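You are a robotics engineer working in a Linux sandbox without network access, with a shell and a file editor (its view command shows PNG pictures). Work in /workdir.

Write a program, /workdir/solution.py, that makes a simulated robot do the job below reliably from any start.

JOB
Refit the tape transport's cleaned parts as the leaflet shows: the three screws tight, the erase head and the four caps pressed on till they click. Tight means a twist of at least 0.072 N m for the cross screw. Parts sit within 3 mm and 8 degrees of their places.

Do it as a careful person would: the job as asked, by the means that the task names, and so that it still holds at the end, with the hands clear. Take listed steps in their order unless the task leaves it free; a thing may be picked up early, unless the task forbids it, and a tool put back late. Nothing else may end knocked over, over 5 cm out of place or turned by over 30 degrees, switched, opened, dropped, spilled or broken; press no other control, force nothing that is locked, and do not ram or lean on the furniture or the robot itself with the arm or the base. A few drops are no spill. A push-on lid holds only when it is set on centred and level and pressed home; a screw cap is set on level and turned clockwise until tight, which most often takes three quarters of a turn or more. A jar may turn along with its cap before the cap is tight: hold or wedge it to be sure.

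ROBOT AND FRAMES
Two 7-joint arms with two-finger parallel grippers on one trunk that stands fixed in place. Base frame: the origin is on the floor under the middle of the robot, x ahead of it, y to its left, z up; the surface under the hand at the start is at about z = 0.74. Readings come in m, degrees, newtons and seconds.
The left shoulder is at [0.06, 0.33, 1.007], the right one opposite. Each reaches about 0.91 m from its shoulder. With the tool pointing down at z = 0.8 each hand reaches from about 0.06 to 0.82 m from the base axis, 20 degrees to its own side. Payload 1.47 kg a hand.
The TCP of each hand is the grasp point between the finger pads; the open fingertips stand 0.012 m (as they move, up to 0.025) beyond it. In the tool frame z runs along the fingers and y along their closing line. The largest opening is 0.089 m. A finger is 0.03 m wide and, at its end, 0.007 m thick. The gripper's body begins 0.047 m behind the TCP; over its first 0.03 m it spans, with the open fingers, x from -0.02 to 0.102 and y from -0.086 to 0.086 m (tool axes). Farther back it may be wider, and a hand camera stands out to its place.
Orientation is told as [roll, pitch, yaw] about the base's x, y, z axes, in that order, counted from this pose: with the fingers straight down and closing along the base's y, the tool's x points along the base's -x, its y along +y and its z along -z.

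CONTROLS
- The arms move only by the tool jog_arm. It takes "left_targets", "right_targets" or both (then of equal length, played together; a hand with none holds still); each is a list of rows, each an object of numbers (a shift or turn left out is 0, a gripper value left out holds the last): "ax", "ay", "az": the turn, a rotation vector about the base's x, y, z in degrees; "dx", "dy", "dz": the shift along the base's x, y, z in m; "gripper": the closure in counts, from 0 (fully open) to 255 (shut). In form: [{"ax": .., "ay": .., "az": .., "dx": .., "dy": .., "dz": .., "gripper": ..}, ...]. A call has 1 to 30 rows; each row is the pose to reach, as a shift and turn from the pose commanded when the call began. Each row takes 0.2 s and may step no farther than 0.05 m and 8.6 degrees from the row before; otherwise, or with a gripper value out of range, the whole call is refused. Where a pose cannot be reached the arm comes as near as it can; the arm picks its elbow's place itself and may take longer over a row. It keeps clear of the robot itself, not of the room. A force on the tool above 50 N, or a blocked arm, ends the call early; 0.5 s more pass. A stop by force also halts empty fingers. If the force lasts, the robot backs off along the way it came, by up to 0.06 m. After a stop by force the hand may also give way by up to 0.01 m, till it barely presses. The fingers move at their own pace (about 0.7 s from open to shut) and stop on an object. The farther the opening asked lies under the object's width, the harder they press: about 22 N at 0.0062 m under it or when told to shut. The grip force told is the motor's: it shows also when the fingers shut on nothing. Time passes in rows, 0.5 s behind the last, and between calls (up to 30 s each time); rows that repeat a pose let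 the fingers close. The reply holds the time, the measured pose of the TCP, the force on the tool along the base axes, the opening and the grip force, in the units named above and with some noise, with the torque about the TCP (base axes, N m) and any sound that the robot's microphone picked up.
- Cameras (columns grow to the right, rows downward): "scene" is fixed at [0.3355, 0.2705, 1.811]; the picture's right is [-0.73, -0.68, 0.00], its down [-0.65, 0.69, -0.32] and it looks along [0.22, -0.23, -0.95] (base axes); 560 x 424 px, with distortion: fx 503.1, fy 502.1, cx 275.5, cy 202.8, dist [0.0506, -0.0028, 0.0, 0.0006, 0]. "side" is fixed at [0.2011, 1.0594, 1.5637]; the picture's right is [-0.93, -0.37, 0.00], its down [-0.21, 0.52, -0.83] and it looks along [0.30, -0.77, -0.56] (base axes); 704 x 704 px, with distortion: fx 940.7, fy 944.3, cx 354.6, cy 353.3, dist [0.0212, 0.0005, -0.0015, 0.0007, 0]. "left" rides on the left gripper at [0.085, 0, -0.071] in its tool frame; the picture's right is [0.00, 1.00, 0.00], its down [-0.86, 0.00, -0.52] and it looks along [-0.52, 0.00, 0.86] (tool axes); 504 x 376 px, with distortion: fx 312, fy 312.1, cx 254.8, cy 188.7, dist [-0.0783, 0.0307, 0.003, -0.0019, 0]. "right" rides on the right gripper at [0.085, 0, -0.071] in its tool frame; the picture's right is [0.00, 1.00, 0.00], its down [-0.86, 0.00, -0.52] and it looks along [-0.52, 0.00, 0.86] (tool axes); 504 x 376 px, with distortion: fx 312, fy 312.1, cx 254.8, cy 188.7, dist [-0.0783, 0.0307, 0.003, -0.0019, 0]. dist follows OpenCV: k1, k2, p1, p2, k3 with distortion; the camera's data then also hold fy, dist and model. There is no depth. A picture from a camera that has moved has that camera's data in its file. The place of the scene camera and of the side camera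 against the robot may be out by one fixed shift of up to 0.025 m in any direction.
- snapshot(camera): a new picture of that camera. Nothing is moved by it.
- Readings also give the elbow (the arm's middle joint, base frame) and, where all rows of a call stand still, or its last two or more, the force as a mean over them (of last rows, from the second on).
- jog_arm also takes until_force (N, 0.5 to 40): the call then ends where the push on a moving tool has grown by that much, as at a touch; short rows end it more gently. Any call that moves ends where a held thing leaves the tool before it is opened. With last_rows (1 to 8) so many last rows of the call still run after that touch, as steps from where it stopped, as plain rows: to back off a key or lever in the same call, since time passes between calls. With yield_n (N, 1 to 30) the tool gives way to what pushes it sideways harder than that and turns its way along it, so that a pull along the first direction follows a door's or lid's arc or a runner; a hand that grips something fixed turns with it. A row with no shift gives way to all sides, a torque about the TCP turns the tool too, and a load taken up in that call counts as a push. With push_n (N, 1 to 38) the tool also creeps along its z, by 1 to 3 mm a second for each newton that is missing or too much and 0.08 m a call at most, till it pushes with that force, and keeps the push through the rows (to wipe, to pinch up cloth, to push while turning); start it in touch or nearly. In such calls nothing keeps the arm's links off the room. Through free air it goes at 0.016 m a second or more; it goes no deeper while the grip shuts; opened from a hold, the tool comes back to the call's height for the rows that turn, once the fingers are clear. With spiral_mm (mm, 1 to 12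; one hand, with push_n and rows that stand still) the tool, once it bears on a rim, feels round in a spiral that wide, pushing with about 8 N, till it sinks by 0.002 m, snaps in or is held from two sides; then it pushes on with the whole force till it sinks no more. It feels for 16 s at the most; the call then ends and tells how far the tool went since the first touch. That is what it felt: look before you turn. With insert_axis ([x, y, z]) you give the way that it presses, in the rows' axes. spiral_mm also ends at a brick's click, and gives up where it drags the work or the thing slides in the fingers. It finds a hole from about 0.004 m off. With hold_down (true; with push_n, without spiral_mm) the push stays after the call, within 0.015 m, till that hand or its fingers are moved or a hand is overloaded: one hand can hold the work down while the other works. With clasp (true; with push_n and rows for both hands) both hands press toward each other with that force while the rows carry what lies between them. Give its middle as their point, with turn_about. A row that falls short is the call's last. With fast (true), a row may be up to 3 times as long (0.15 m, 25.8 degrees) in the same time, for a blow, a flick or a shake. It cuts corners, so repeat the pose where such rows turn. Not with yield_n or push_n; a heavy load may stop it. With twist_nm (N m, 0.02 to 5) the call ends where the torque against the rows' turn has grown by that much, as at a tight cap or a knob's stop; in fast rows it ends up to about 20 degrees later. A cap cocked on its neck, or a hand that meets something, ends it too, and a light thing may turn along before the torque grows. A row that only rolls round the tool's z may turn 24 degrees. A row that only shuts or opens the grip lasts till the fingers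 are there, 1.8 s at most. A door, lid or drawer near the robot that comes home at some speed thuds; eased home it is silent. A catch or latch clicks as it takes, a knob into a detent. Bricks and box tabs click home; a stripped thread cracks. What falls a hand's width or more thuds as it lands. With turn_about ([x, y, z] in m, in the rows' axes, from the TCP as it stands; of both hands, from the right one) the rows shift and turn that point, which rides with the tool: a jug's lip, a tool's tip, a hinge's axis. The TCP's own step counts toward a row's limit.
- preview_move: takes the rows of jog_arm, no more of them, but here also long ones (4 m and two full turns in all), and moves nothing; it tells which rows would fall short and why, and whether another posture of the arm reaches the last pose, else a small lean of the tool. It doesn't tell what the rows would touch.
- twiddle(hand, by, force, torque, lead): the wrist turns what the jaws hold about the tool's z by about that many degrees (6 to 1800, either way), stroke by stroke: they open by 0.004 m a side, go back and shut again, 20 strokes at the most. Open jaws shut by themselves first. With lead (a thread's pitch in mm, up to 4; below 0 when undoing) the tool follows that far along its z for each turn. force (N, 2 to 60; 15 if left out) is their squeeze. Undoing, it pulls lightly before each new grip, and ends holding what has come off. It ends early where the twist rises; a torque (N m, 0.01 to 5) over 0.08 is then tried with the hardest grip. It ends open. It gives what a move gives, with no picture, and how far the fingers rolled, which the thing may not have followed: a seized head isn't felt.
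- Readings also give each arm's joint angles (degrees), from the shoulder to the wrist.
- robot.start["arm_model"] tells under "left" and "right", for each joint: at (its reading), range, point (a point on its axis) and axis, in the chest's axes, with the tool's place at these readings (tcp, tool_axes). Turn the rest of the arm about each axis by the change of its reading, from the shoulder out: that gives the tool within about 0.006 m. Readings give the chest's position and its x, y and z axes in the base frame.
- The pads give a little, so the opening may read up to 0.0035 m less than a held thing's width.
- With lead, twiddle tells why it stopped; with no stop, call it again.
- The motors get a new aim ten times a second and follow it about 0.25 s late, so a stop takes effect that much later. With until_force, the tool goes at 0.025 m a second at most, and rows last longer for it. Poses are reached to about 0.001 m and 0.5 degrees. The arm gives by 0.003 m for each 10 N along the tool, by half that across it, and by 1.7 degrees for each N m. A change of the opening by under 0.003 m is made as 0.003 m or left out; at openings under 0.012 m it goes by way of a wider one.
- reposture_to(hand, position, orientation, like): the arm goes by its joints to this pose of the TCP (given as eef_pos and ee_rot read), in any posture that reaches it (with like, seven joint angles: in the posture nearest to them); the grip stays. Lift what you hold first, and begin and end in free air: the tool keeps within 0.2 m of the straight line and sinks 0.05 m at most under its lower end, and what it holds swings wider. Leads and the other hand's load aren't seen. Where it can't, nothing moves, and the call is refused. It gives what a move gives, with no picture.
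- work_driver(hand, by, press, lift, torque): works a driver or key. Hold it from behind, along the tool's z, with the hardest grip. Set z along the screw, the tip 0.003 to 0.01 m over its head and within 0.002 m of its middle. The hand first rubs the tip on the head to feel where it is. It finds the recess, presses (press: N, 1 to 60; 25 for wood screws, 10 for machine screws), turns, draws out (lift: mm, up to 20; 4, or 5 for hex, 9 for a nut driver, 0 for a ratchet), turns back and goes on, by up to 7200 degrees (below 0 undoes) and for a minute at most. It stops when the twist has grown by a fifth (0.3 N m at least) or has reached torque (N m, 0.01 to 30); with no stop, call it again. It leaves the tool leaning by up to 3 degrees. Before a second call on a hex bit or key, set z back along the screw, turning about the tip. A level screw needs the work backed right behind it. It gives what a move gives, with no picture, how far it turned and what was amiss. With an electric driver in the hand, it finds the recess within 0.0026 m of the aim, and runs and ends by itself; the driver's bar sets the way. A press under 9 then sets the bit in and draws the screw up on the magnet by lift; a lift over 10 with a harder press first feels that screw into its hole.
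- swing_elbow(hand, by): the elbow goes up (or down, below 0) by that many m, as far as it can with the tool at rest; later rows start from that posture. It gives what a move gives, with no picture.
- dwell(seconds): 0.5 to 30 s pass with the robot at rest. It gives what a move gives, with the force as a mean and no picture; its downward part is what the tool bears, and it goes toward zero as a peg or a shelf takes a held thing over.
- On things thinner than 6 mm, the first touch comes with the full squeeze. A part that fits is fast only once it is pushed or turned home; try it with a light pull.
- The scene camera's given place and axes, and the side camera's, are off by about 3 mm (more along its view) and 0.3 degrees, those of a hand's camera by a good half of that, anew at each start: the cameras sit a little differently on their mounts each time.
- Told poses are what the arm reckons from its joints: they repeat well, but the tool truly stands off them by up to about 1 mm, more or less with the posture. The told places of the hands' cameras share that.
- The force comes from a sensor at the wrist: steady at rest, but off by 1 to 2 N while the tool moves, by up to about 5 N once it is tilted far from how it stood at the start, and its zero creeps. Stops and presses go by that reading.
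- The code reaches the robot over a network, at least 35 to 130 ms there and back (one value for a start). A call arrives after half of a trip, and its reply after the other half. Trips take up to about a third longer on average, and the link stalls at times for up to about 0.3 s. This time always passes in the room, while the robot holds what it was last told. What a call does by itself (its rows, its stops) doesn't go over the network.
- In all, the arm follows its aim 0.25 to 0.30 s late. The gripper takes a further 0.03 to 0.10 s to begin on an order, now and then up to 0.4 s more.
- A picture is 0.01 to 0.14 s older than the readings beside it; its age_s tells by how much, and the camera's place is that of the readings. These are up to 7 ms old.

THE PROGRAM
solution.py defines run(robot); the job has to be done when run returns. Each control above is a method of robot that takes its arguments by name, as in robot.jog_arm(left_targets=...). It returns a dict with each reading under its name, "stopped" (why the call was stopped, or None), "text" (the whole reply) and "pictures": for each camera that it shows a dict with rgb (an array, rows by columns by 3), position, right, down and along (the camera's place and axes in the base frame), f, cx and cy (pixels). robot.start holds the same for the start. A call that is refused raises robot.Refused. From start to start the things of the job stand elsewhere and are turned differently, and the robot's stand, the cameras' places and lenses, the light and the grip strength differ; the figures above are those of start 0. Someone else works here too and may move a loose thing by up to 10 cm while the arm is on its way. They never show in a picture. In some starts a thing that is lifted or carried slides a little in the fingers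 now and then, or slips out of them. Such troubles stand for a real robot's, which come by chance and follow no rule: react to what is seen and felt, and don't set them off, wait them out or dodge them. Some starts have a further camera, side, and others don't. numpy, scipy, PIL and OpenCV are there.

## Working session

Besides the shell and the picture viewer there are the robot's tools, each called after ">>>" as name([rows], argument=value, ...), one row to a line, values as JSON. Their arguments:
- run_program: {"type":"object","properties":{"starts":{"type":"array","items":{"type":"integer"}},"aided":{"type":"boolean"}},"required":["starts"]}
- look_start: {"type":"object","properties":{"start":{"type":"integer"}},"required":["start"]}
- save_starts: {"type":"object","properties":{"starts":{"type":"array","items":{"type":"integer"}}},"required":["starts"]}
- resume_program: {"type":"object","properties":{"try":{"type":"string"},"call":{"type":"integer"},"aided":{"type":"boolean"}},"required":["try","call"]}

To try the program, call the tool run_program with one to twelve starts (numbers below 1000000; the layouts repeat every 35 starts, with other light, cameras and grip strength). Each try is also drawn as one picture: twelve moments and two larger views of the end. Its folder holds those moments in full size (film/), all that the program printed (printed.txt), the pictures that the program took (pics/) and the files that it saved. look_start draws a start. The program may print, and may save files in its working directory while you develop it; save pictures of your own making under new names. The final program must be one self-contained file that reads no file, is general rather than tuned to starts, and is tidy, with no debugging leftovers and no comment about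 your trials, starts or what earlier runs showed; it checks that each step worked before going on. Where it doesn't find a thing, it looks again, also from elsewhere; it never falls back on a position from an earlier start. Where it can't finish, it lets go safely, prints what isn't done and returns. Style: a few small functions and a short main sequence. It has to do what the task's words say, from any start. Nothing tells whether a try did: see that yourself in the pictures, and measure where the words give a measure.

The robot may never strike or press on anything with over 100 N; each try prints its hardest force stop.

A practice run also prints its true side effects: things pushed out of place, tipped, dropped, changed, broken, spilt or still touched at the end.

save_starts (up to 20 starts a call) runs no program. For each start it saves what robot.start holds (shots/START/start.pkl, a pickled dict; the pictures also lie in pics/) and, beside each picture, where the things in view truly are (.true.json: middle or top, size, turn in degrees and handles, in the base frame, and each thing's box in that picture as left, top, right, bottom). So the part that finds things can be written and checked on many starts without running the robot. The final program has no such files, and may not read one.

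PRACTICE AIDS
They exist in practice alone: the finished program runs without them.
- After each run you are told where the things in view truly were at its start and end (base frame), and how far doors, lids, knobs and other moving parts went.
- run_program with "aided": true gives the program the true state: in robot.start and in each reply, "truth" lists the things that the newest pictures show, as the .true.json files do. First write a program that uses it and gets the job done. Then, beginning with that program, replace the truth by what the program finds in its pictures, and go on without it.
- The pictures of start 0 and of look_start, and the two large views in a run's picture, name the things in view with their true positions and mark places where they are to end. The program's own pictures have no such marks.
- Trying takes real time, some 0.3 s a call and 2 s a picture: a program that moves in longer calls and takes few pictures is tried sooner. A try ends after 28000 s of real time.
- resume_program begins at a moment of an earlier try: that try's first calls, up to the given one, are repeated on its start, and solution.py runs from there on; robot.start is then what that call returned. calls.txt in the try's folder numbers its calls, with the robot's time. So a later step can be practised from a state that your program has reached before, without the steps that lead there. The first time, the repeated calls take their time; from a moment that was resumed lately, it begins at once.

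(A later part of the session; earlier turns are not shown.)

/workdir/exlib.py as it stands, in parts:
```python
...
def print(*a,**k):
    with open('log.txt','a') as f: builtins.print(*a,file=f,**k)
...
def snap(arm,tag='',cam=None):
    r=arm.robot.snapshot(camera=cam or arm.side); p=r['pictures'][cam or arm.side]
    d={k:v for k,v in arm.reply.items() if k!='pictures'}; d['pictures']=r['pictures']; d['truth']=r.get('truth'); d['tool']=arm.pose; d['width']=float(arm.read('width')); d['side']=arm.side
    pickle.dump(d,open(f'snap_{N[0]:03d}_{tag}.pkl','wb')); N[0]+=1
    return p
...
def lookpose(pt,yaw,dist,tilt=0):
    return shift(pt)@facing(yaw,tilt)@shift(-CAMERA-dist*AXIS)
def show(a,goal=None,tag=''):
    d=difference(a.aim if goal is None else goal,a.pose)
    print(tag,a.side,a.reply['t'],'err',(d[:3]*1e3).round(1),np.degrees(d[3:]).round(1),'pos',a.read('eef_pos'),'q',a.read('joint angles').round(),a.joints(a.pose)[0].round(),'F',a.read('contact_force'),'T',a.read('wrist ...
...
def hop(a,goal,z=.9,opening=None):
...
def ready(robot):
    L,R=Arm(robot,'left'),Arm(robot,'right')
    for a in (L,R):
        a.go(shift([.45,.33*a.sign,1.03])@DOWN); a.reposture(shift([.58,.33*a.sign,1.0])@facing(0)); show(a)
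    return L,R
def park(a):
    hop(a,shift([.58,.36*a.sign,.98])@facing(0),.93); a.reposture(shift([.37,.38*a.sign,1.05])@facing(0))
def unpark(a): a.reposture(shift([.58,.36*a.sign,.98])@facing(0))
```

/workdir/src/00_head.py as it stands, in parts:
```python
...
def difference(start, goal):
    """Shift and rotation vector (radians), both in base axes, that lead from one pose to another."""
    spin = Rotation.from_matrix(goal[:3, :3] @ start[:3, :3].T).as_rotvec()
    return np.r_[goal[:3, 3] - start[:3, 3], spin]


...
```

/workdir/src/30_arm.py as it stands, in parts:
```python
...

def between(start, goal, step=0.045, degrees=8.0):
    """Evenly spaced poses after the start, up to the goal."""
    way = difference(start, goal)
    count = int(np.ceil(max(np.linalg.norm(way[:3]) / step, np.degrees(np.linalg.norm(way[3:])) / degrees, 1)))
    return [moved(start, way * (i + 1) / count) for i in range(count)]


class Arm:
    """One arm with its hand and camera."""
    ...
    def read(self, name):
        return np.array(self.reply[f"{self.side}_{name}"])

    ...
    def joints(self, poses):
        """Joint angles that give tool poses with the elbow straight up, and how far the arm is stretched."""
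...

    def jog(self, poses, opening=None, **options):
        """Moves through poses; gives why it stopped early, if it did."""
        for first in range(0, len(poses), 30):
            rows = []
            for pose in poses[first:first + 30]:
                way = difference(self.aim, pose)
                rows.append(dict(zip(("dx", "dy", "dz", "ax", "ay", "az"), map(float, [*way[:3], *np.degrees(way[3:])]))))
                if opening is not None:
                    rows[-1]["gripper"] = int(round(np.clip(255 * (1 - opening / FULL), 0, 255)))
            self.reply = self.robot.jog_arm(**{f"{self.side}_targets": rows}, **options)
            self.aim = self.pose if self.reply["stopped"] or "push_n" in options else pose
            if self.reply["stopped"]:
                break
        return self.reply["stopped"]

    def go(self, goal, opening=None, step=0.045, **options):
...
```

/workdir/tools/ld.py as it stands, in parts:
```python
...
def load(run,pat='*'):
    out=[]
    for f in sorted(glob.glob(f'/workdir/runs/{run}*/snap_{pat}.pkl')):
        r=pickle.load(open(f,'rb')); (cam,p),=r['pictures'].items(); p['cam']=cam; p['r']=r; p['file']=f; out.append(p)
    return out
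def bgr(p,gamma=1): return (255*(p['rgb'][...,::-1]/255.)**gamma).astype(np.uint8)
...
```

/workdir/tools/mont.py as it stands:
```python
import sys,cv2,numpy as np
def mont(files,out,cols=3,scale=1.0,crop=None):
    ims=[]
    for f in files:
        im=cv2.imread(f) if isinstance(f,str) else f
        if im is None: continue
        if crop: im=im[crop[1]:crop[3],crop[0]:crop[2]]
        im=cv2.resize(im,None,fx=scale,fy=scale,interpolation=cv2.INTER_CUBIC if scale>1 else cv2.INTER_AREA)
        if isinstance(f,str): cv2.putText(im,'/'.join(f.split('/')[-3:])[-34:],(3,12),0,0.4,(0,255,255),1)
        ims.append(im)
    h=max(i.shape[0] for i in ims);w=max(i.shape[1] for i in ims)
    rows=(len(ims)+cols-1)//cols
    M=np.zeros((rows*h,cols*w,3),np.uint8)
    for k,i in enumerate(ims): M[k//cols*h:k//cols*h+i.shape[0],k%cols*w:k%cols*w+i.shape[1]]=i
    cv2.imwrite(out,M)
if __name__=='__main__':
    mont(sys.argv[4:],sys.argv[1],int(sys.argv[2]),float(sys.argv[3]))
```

View /workdir/v/a.png

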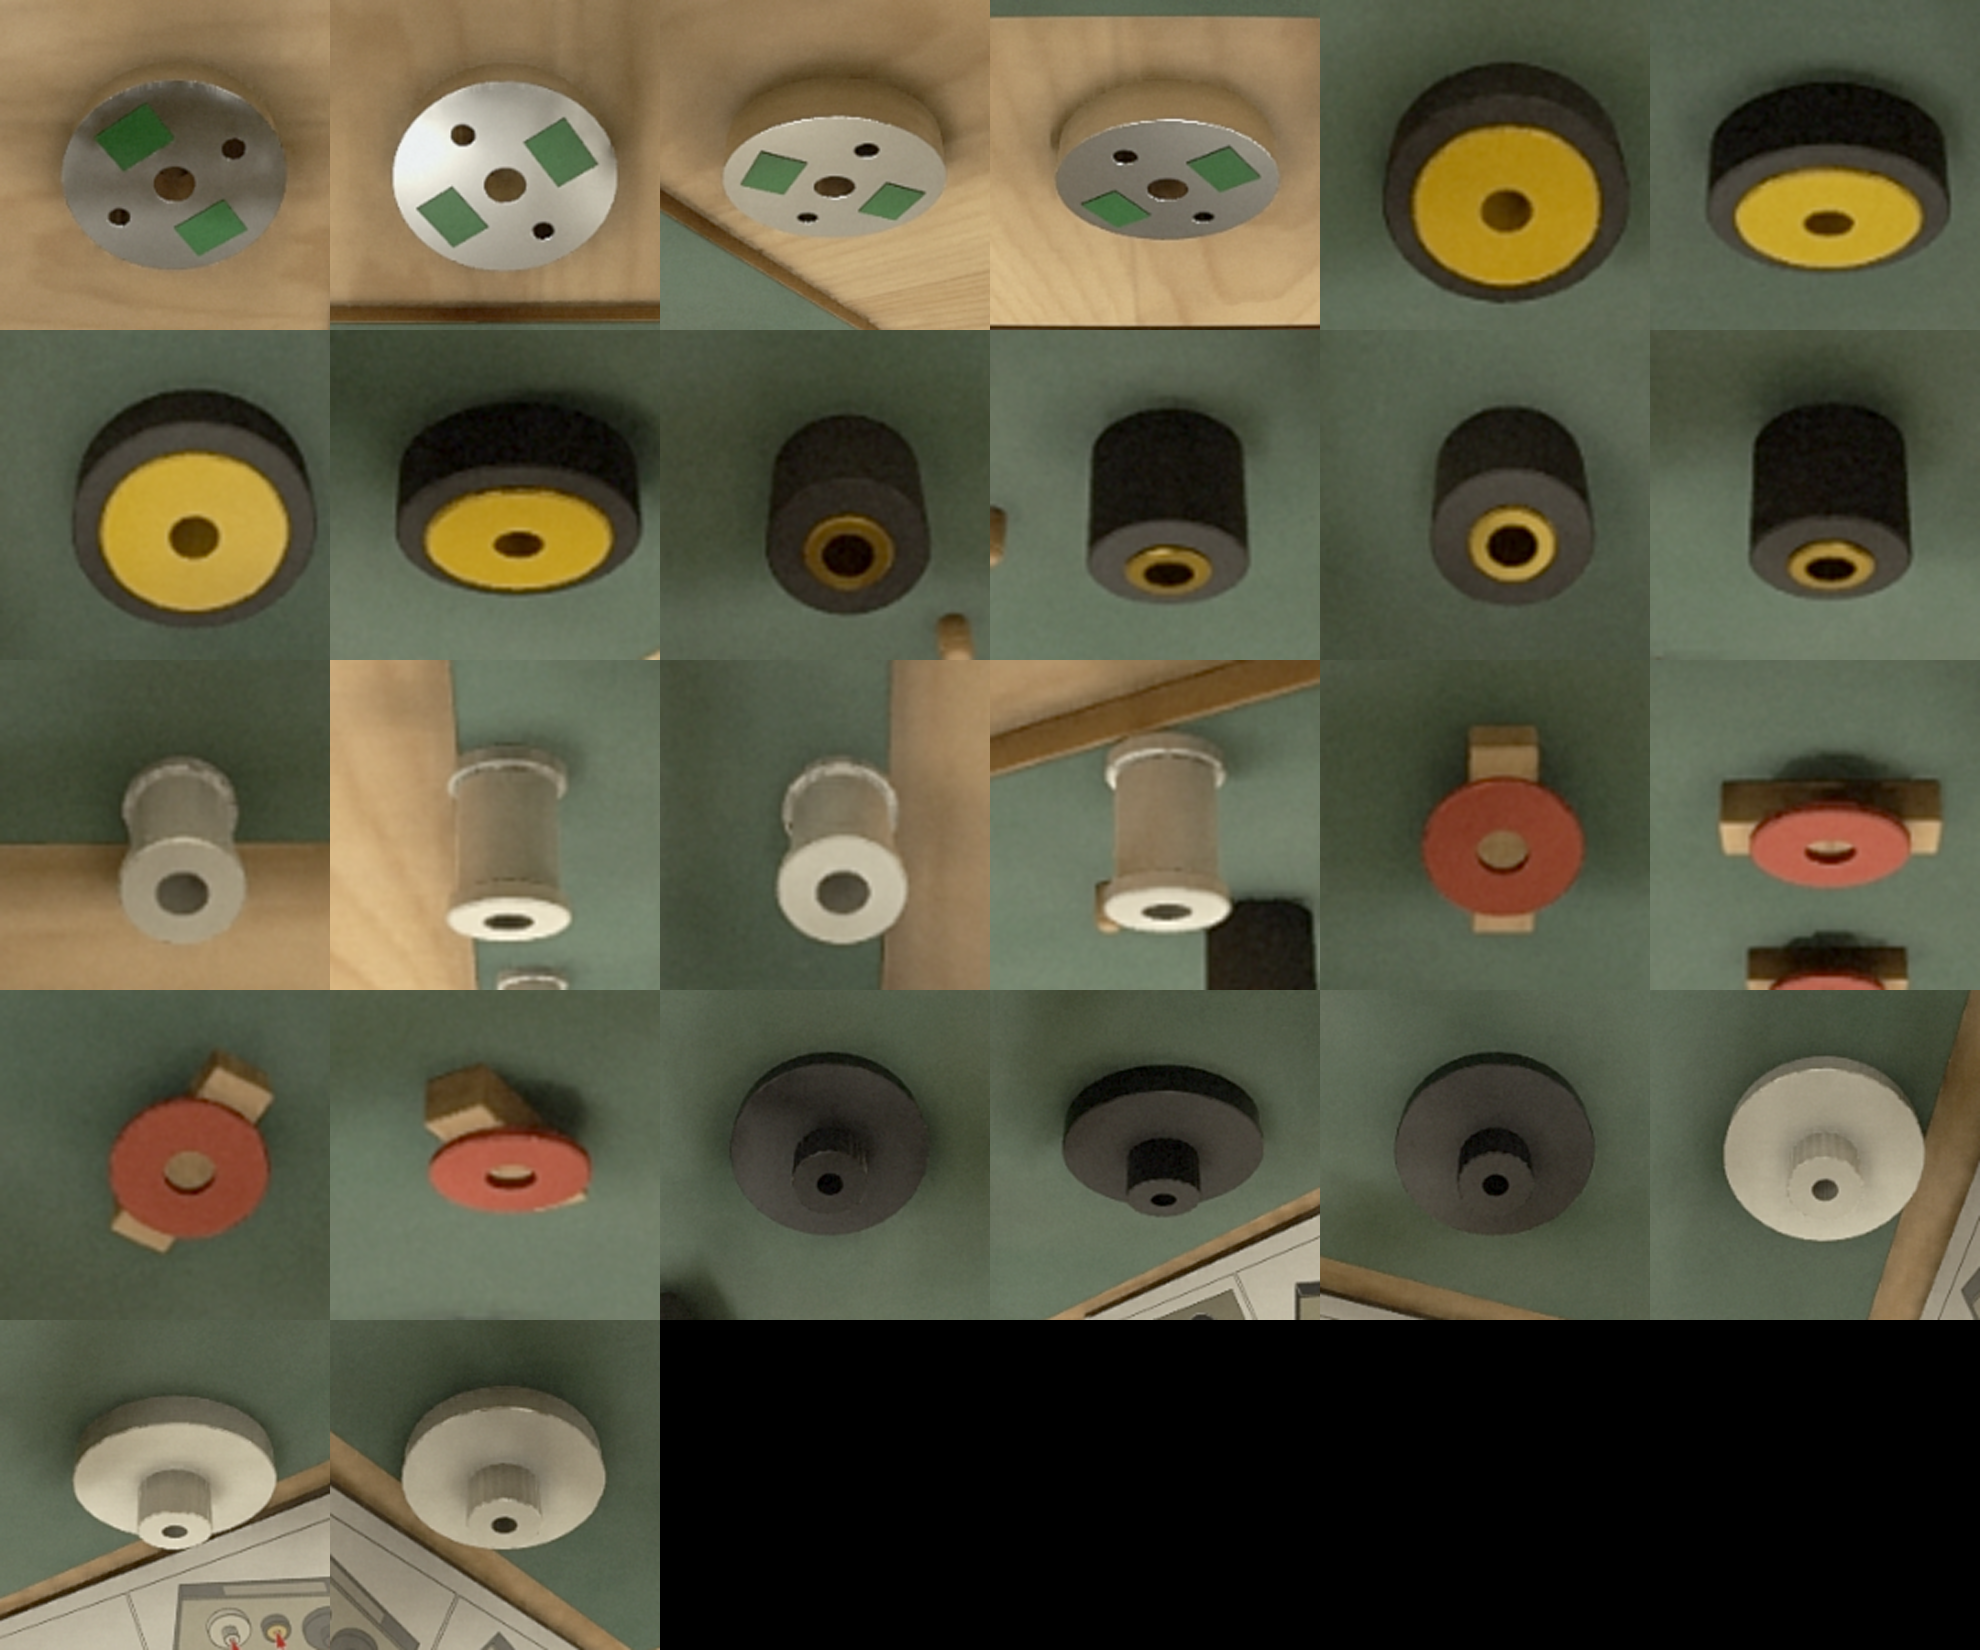

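View /workdir/v/b.png

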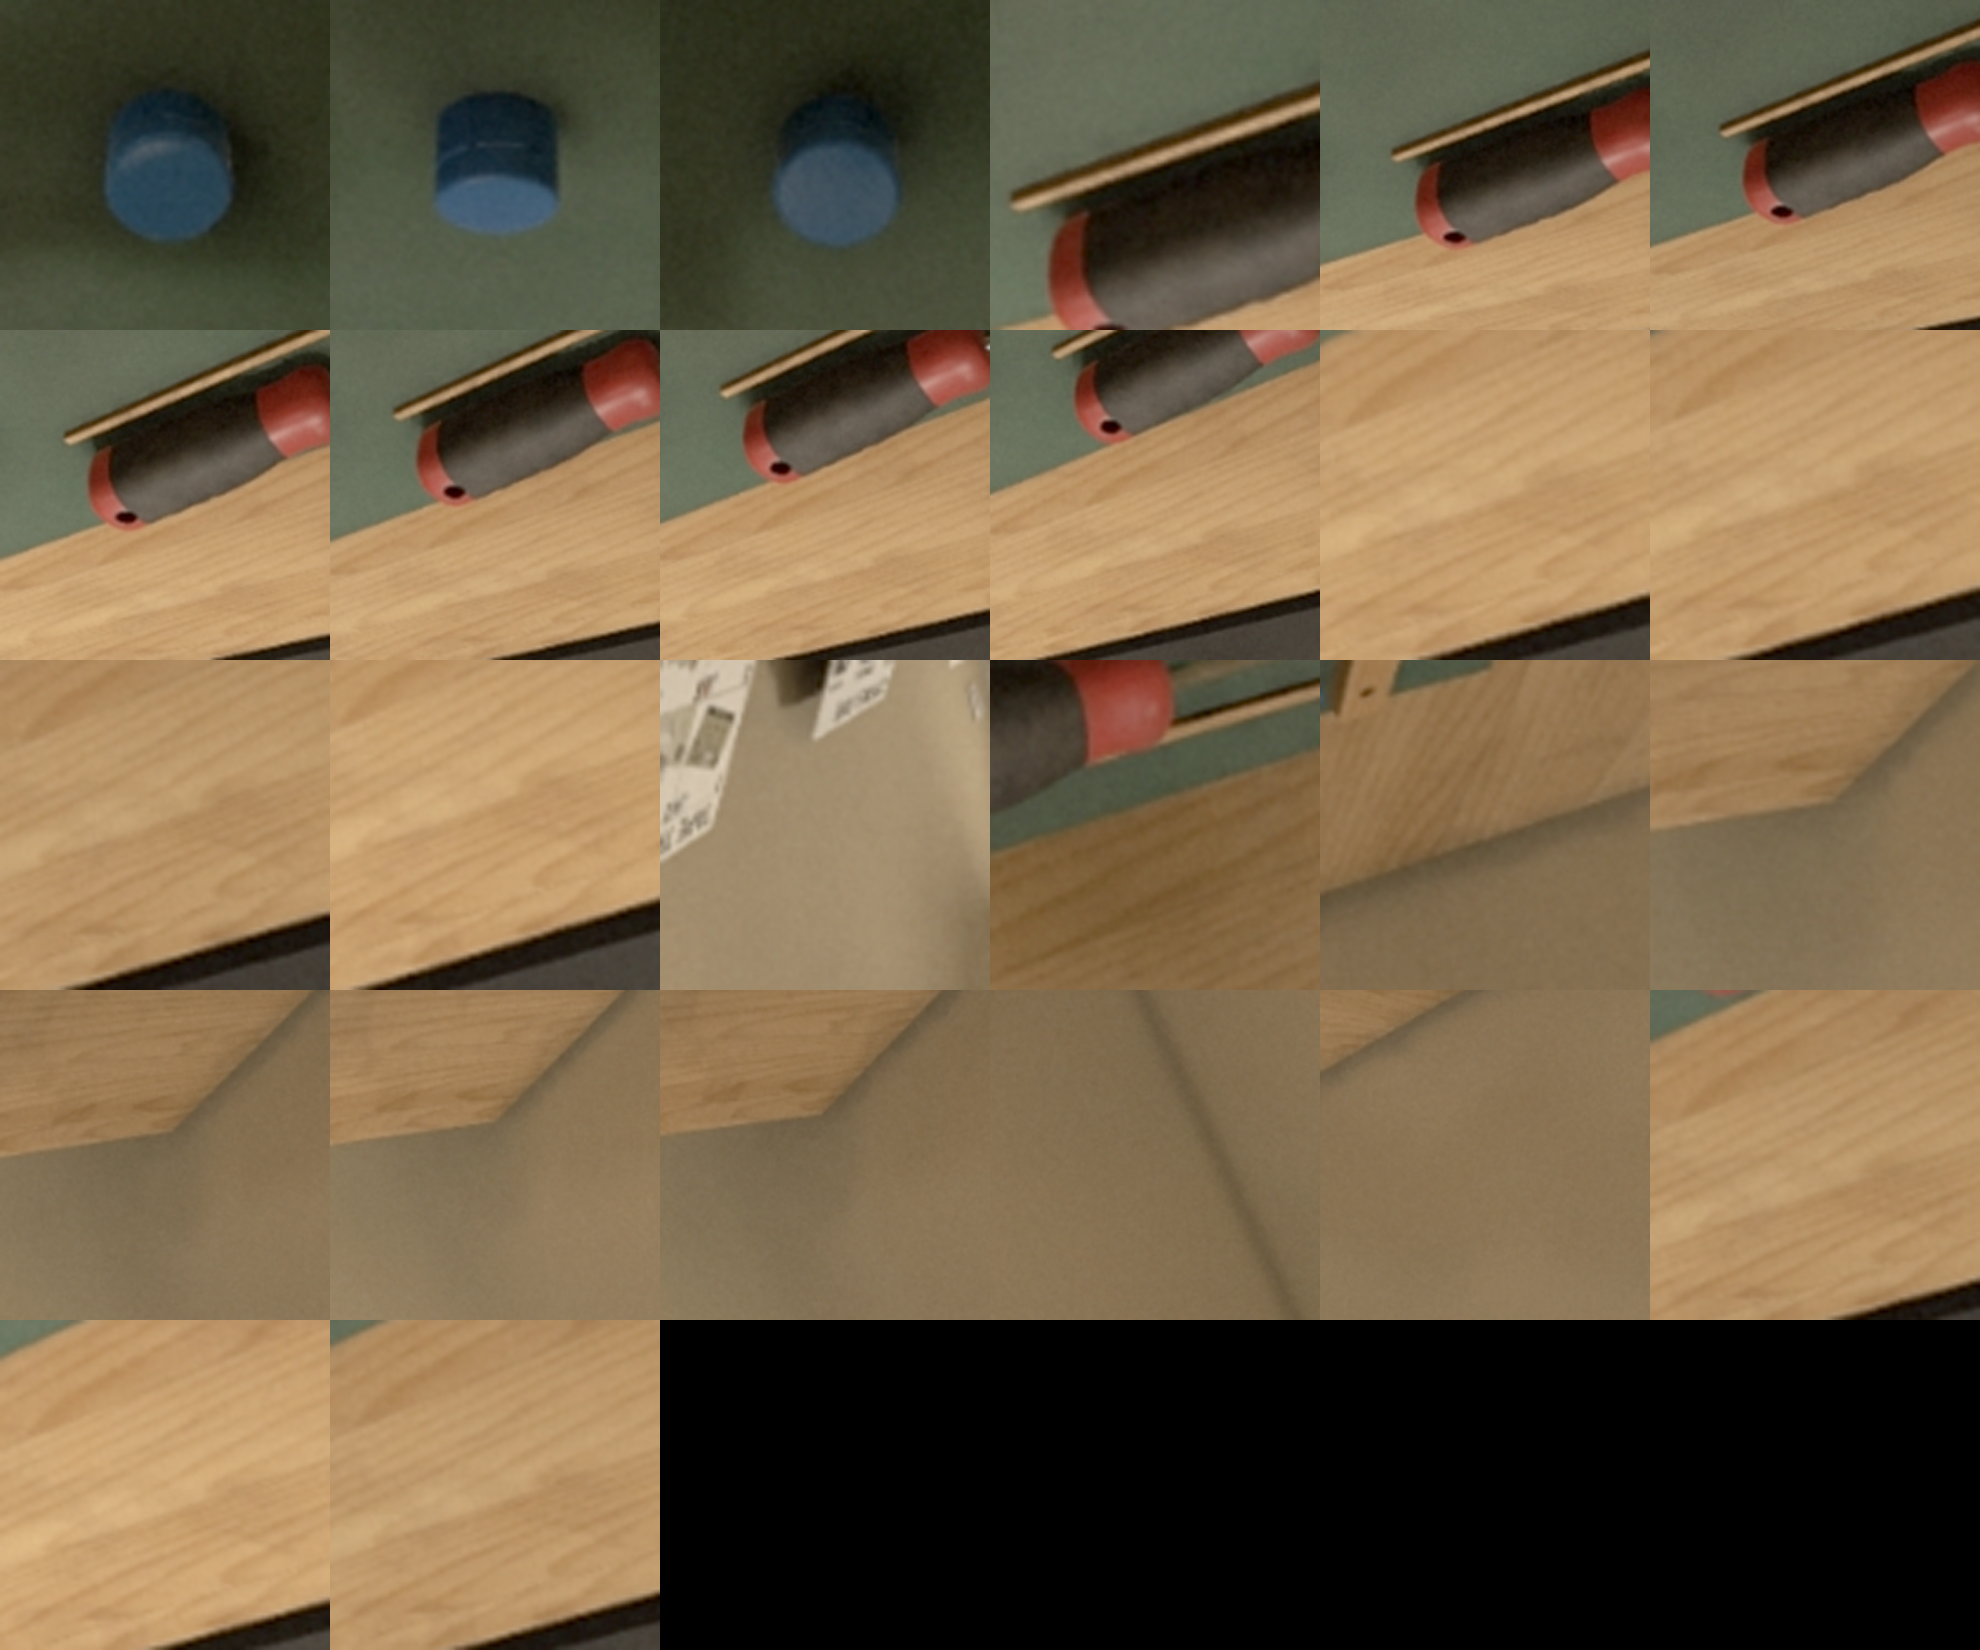

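View /workdir/v/c.png

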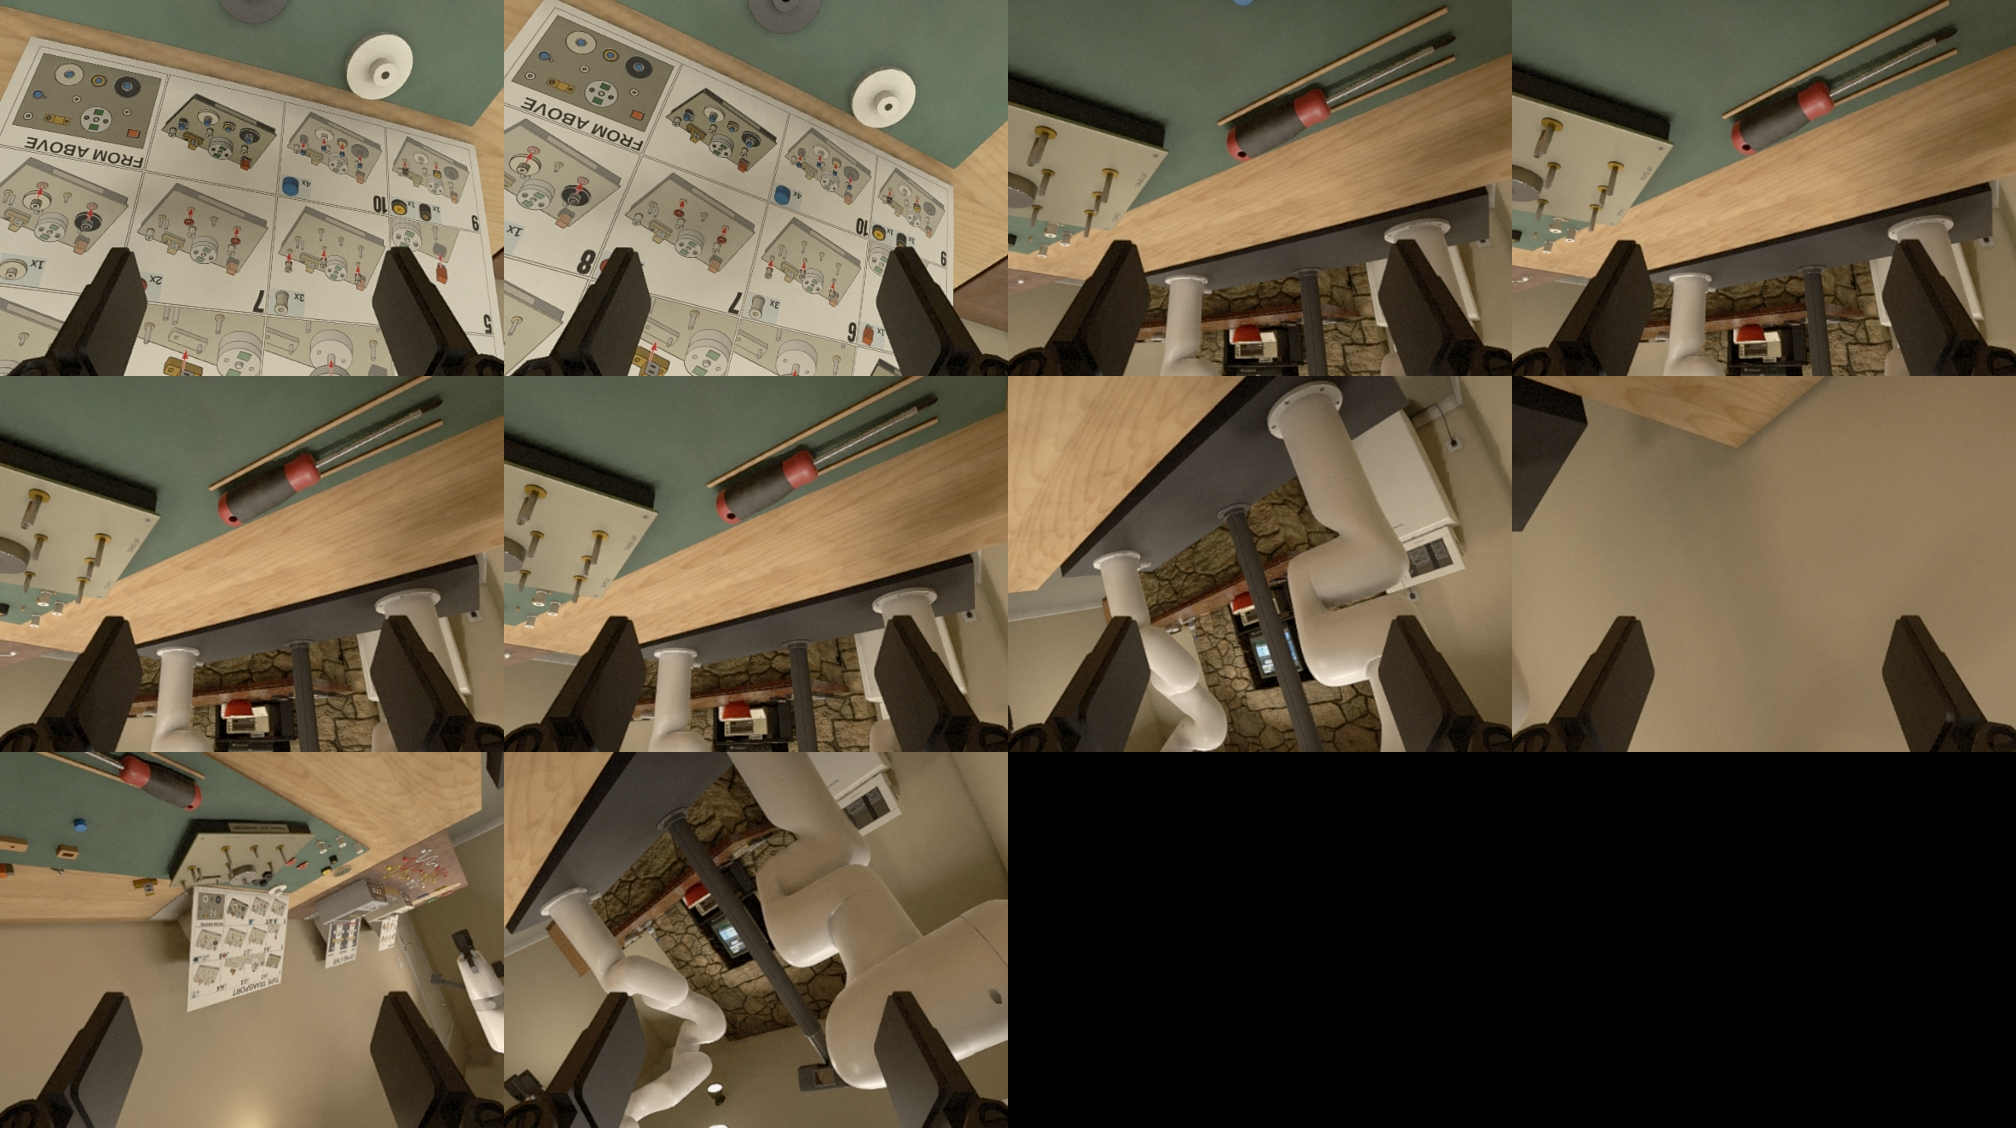

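```bash
cd /workdir; python - <<'E'
import re
s=open('src/30_arm.py').read()
s=s.replace('''            self.aim = self.pose if self.reply["stopped"] or "push_n" in options else pose
            if self.reply["stopped"]:
                break
        return self.reply["stopped"]
''','''            stopped = self.reply["stopped"] or ("it fell short" if apart(self.pose, pose) > 0.004 else None)
            self.aim = self.pose if stopped or "push_n" in options else pose
            if stopped:
                return stopped
        return None
''')
s=s.replace('''    def jog(self''','''    def reaches(self, poses):
        """Which tool poses the arm takes with ease: not at full stretch, nor with a straight or wound-up wrist."""
        angles, span = self.joints(poses)
        return (span < 0.642) & (abs(angles[..., 4]) < 110) & (angles[..., 5] > 14) & (abs(angles[..., 6]) < 166)

    def jog(self''')
s=s.replace('''def between(''','''def apart(a, b):
    """How far two poses differ: the shift, with the turn counted at 0.1 m from its axis."""
    return np.linalg.norm(difference(a, b) * [1, 1, 1, 0.1, 0.1, 0.1])


def between(''')
open('src/30_arm.py','w').write(s)
E
cat > ex2.py <<'E'
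def run(robot):
    L,R=ready(robot)
    for g in (lookpose((.87,.02,.90),90,.2,-10),lookpose((.90,.02,.95),90,.2,-10),lookpose((.90,.02,.95),155,.22,-50)):
        if L.reaches(g):
            park(R); hop(L,g,1.0); show(L); snap(L,'leaf'); unpark(R)
    park(L)
    for tag,pt,views in (
        ('cap',(.645,-.337,.753),[(0,.13,0),(75,.13,-30),(-90,.13,0),(-90,.13,-35)]),
        ('screw',(.633,-.45,.751),[(0,.125,0),(90,.125,0),(-90,.125,0),(-90,.125,-35),(80,.125,-35),(150,.125,-15),(0,.125,25)]),
        ('rack',(.707,-.40,.755),[(0,.16,20),(90,.15,0),(-90,.15,0),(150,.15,-30)]),
        ('stand',(.707,-.331,.755),[(0,.14,20),(90,.14,0),(-90,.14,0)]),
        ('erase',(.783,-.392,.748),[(0,.14,25),(120,.135,-10),(-120,.135,-10),(150,.14,-20),(-130,.14,-30)]),
        ('screwb',(.776,-.318,.744),[(0,.14,25),(120,.135,-10),(-120,.135,-10)]),
        ('audio',(.784,-.156,.756),[(0,.16,25),(-110,.16,-20),(-140,.16,-15),(160,.18,-15),(60,.17,20),(-60,.17,30)]),
        ('driver',(.54,-.30,.76),[(0,.24,0),(90,.22,0),(-90,.22,0),(0,.22,-25)])):
        for yaw,d,t in views:
            g=lookpose(pt,yaw,d,t)
            if not R.reaches(g): print('no reach',tag,yaw,t); continue
            r=hop(R,g,.85); show(R,tag=tag); snap(R,tag)
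            if r: print(R.reply['text'])
    for w in (.0888,.06,.04,.02,.01,0):
        if w==.0888: hop(R,lookpose((.62,-.6,.74),90,.2,0),.9)
        R.jog([R.aim]*2,w); snap(R,'ownR')
E
cat src/00_head.py src/30_arm.py exlib.py ex2.py > solution.py
```

```text
(no output)
```

>>> run_program(starts=[0])

```text
start 0: the program ran to its end; ended at 221 s after 96 calls; force stops 0; side effects: none; picture: runs/008_start0/film.png
truly, at the start (base frame, m): tape transport chassis middle [0.617, -0.059, 0.781], turned -69.0 degrees; thrust washer middle [0.613, 0.13, 0.756], turned -90.0 degrees; supply reel table middle [0.703, 0.13, 0.759], turned -90.0 degrees; thrust washer middle [0.613, 0.19, 0.756], turned -90.0 degrees; take-up reel table middle [0.735, 0.245, 0.759], turned -172.0 degrees; idler wheel middle [0.605, 0.317, 0.754], turned -103.0 degrees; pinch roller middle [0.555, 0.257, 0.758], turned -121.0 degrees; guide roller middle [0.496, 0.17, 0.759], turned 86.0 degrees; guide roller middle [0.533, 0.14, 0.759], turned -141.0 degrees; guide roller middle [0.49, 0.273, 0.759], turned 42.0 degrees; head drum middle [0.596, 0.424, 0.746], turned 125.0 degrees; audio head middle [0.784, -0.156, 0.756], turned -55.0 degrees; retaining cap middle [0.684, -0.458, 0.753], turned 41.0 degrees; retaining cap middle [0.752, -0.434, 0.753], turned -28.0 degrees; retaining cap middle [0.645, -0.337, 0.753], turned 158.0 degrees; retaining cap middle [0.603, -0.504, 0.745], turned -23.0 degrees
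truly, at the end (base frame, m): tape transport chassis middle [0.617, -0.059, 0.781], turned -69.0 degrees; thrust washer middle [0.613, 0.13, 0.756], turned -90.0 degrees; supply reel table middle [0.703, 0.13, 0.759], turned -90.0 degrees; thrust washer middle [0.613, 0.19, 0.756], turned -90.0 degrees; take-up reel table middle [0.735, 0.245, 0.759], turned -172.0 degrees; idler wheel middle [0.605, 0.317, 0.754], turned -103.0 degrees; pinch roller middle [0.555, 0.257, 0.758], turned -121.0 degrees; guide roller middle [0.496, 0.17, 0.759], turned 86.0 degrees; guide roller middle [0.533, 0.14, 0.759], turned -141.0 degrees; guide roller middle [0.49, 0.273, 0.759], turned 42.0 degrees; head drum middle [0.596, 0.424, 0.746], turned 125.0 degrees; audio head middle [0.784, -0.156, 0.756], turned -55.0 degrees; retaining cap middle [0.684, -0.458, 0.753], turned 41.0 degrees; retaining cap middle [0.752, -0.434, 0.753], turned -28.0 degrees; retaining cap middle [0.645, -0.337, 0.753], turned 158.0 degrees; retaining cap middle [0.603, -0.504, 0.745], turned -23.0 degrees
```

```bash
cd /workdir; cut -c1-150 runs/008_start0/log.txt | head -50; cat > /tmp/a.py <<'E'
import sys; sys.path.insert(0,'tools')
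from dev import *
ims=[]
for t in 'cap screw erase screwb audio stand'.split():
    P=load('008_start0','*_'+t); h=70 if t in('screw','audio') else 45
    ims+=[cv2.resize(bgr(p,.7)[188-h:188+h,254-h:254+h],(330,330),interpolation=cv2.INTER_CUBIC) for p in P]
mont(ims,'v/b.png',6)
mont([bgr(p,.7) for t in('leaf','rack','driver') for p in load('008_start0','*_'+t)],'v/c.png',4)
E
python /tmp/a.py
```

```text
 left 6.0 err [ 0.3  0.2 -0.5] [ 0.2 -0.  -0.1] pos [0.5803 0.3302 0.9995] q [  2.   9.  -2. 101.   0.  70.  -0.] [  0.   9.  -0. 101.  -0.  70.   0.]
 right 10.7 err [ 0.2 -0.2 -0.3] [ 0.2 -0.1 -0.3] pos [ 0.5802 -0.3302  0.9997] q [  3.   8.  -3. 101.   1.  70.  -0.] [ -0.   8.   0. 101.   0.  70. 
cap right 16.4 err [-0.  -0.2  0.3] [ 0.2 -0.1 -0.1] pos [ 0.6273 -0.3372  0.7935] q [ -0.  31.  -0. 105.   0.  44.  -1.] [ -1.  31.   0. 105.   0.  4
cap right 20.6 err [ 0.5 -0.4  1.1] [ 0.1 -0.2 -0. ] pos [ 0.6467 -0.3328  0.7977] q [  8.  44.   3.  84. -31.  69. -50.] [  9.  43.   0.  84. -29.  6
cap right 27.0 err [0.6 0.3 0. ] [-0.2 -0.1  0.1] pos [ 0.6456 -0.319   0.7932] q [ 14.  35. -14.  99.  11.  47.  84.] [  1.  34.   0. 100.  -0.  46. 
cap right 29.6 err [-0.3  0.2 -0.1] [-0.1  0.2 -0.1] pos [ 0.6447 -0.3454  0.7959] q [-10.  41.  -4.  91.  41.  64.  53.] [-13.  41.   0.  91.  39.  6
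screw right 34.4 err [-0.  -0.6  0.6] [ 0.2 -0.1 -0.1] pos [ 0.6127 -0.4506  0.7875] q [ -9.  32.  -3. 105.   3.  43. -14.] [-12.  31.   0. 105.   0. 
screw right 38.3 err [0.5 0.5 0.8] [-0.1 -0.1 -0.1] pos [ 0.6335 -0.4697  0.7877] q [-22.  36.  10.  98.  -8.  46. -98.] [ -14.   35.    0.   98.   -0
screw right 44.3 err [-0.4 -0.5  0.1] [ 0.1 -0.1 -0. ] pos [ 0.6326 -0.4303  0.787 ] q [  5.  36. -17. 100.  14.  46.  71.] [-10.  34.   0. 101.   0. 
screw right 46.7 err [0.3 0.2 1.4] [0.1 0.  0.1] pos [ 0.6333 -0.4538  0.7934] q [-18.  46.  -7.  82.  39.  73.  47.] [-24.  45.   0.  83.  34.  71.  
screw right 54.9 err [ 0.   0.3 -0. ] [-0.  -0.1  0.1] pos [ 0.6337 -0.4458  0.792 ] q [  2.  40.  -3.  94. -38.  60. -56.] [ -0.  40.   0.  94. -41. 
screw right 58.9 err [ 0.5 -0.3  1.5] [0.1 0.  0. ] pos [ 0.6424 -0.4554  0.7924] q [ -26.   31.   15.  112.  -26.   26. -142.] [ -12.   30.    0.  11
no reach screw 0 25
rack right 64.5 err [-0.2  0.2 -0.2] [0.2 0.2 0.2] pos [ 0.6823 -0.3998  0.8159] q [ -4.  30.  -2. 110.  10.  21. -15.] [ -7.  30.   0. 110.   7.  21.
rack right 69.1 err [ 0.4 -0.6  1.4] [-0.2  0.   0. ] pos [ 0.7074 -0.4079  0.8137] q [-13.  46.   9.  77.  -8.  58. -92.] [ -7.  45.   0.  77.  -0.  
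rack right 74.8 err [-0.4 -0.7  0.5] [-0.1  0.2 -0.1] pos [ 0.7066 -0.3934  0.8128] q [  9.  47. -21.  77.  18.  60.  75.] [-6. 45.  0. 78. -0. 58. 85
rack right 84.8 err [0.3 0.2 1.1] [ 0.1 -0.  -0.2] pos [ 0.688  -0.3886  0.8093] q [  -7.   31.    1.  111.  -50.   16. -110.] [  -6.   31.    0.  111
stand right 90.3 err [ 0.5 -0.6  0.2] [0. 0. 0.] pos [ 0.6791 -0.3316  0.7967] q [  3.  31.  -4. 112.   5.  17.  -4.] [ -0.  31.   0. 112.   0.  17.  
stand right 94.6 err [ 0.3 -0.2  2. ] [ 0.2 -0.1 -0. ] pos [ 0.7073 -0.3437  0.8057] q [ -8.  45.  10.  79.  -8.  56. -87.] [ -1.  45.   0.  79.   0. 
stand right 101.3 err [-0.4  0.  -0.3] [-0.1  0.1 -0. ] pos [ 0.7066 -0.3185  0.8034] q [ 15.  47. -20.  79.  17.  58.  82.] [ 1. 45.  0. 79. -0. 56. 
erase right 105.9 err [-0.1  0.   0.6] [-0.  -0.1  0. ] pos [ 0.751  -0.392   0.7875] q [ -6.  43.   0.  96.   7.  16. -12.] [ -5.  43.   0.  96.   8.
erase right 111.0 err [ 0.5 -0.7  0.8] [-0.  -0.1  0. ] pos [ 0.7871 -0.3989  0.7952] q [  -9.   64.   14.   50.  -23.   63. -114.] [  -3.   63.    0.
erase right 119.5 err [-0.2  0.3  0.4] [-0.1  0.2 -0.1] pos [ 0.7864 -0.3855  0.7948] q [ -2.  66. -12.  45.  21.  67. 106.] [ -7.  65.   0.  46.  10.
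erase right 128.9 err [0.4 0.3 0.2] [-0.1  0.  -0.2] pos [ 0.7791 -0.3892  0.7982] q [ -17.   52.   20.   77.  -38.   40. -130.] [  -3.   49.    0.   
erase right 139.1 err [ 0.1 -0.2  0.1] [ 0.  -0.1  0. ] pos [ 0.7744 -0.4026  0.7965] q [-9. 52. -4. 73. 42. 47. 91.] [-12.  52.   0.  74.  38.  46.  
screwb right 144.7 err [1.3 0.7 1.3] [-0.2 -0.1  0. ] pos [ 0.7454 -0.3173  0.7842] q [ 1. 42. -0. 99. -2. 14.  3.] [ 1. 42.  0. 99. -2. 14.  3.] F [-
screwb right 149.7 err [ 0.6 -0.1  1.6] [-0.1  0.  -0. ] pos [ 0.7802 -0.3243  0.792 ] q [  -5.   62.   16.   53.  -26.   63. -106.] [   3.   61.    0
screwb right 158.3 err [0.3 0.  0. ] [-0.1  0.   0.1] pos [ 0.7799 -0.3118  0.7904] q [  5.  61. -12.  54.  22.  62. 110.] [ -1.  60.   0.  55.  10.  
audio right 163.9 err [ 0.5 -0.8  1.7] [ 0.1 -0.1  0. ] pos [ 0.7548 -0.1568  0.8164] q [ 16.  44.  -2.  88. -13.  24.  26.] [ 15.  44.   0.  88. -15.
audio right 168.7 err [0.3 0.1 0.5] [-0.  -0.1  0.2] pos [ 0.7773 -0.1752  0.8191] q [ 10.  58.  -5.  58.  26.  58. 105.] [  8.  57.   0.  58.  21.  5
audio right 171.1 err [ 0.2 -0.6  0.9] [-0.1  0.2 -0.2] pos [ 0.7727 -0.1662  0.821 ] q [ 20.  54. -15.  66.  25.  50. 139.] [ 11.  53.   0.  66.  10.
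audio right 181.5 err [-0.1 -0.4 -0.5] [-0.1  0.   0.1] pos [ 0.7563 -0.1463  0.8334] q [   1.   53.   26.   68.  -36.   55. -125.] [  17.   50.    0.
audio right 186.5 err [-0.1  0.2  0.7] [-0.  -0.1  0.1] pos [ 0.7726 -0.1753  0.8276] q [ -7.  55.  25.  67.  -5.  49. -51.] [  8.  52.   0.  66.  20.
audio right 191.8 err [0. 0. 0.] [0. 0. 0.] pos [ 0.7674 -0.1249  0.826 ] q [ 32.  68. -20.  41. -12.  69.  89.] [ 25.  67.   0.  40. -32.  72.  95.] 
t: 191.8
left_eef_pos: [0.3705, 0.3796, 1.0497]
left_ee_rot: [0.1, -0.1, 179.9]
left_contact_force: [0.2, 0.0, 0.3]
left_wrist_torque: [-0.01, 0.02, 0.0]
left_width: 0.0888
left_finger_force: 0.1
left_joint angles: [-8.3, -32.3, -0.6, 132.8, -0.3, 79.6, -8.8]
left_elbow: [-0.0511, 0.314, 1.283]
right_eef_pos: [0.7674, -0.1249, 0.826]
right_ee_rot: [-0.3, 30.0, 119.9]
right_contact_force: [-1.2, 0.8, 0.7]
right_wrist_torque: [-0.05, -0.15, 0.06]
right_width: 0.0888
right_finger_force: 0.0
right_joint angles: [32.1, 68.4, -20.2, 40.8, -11.9, 69.3, 88.9]
```

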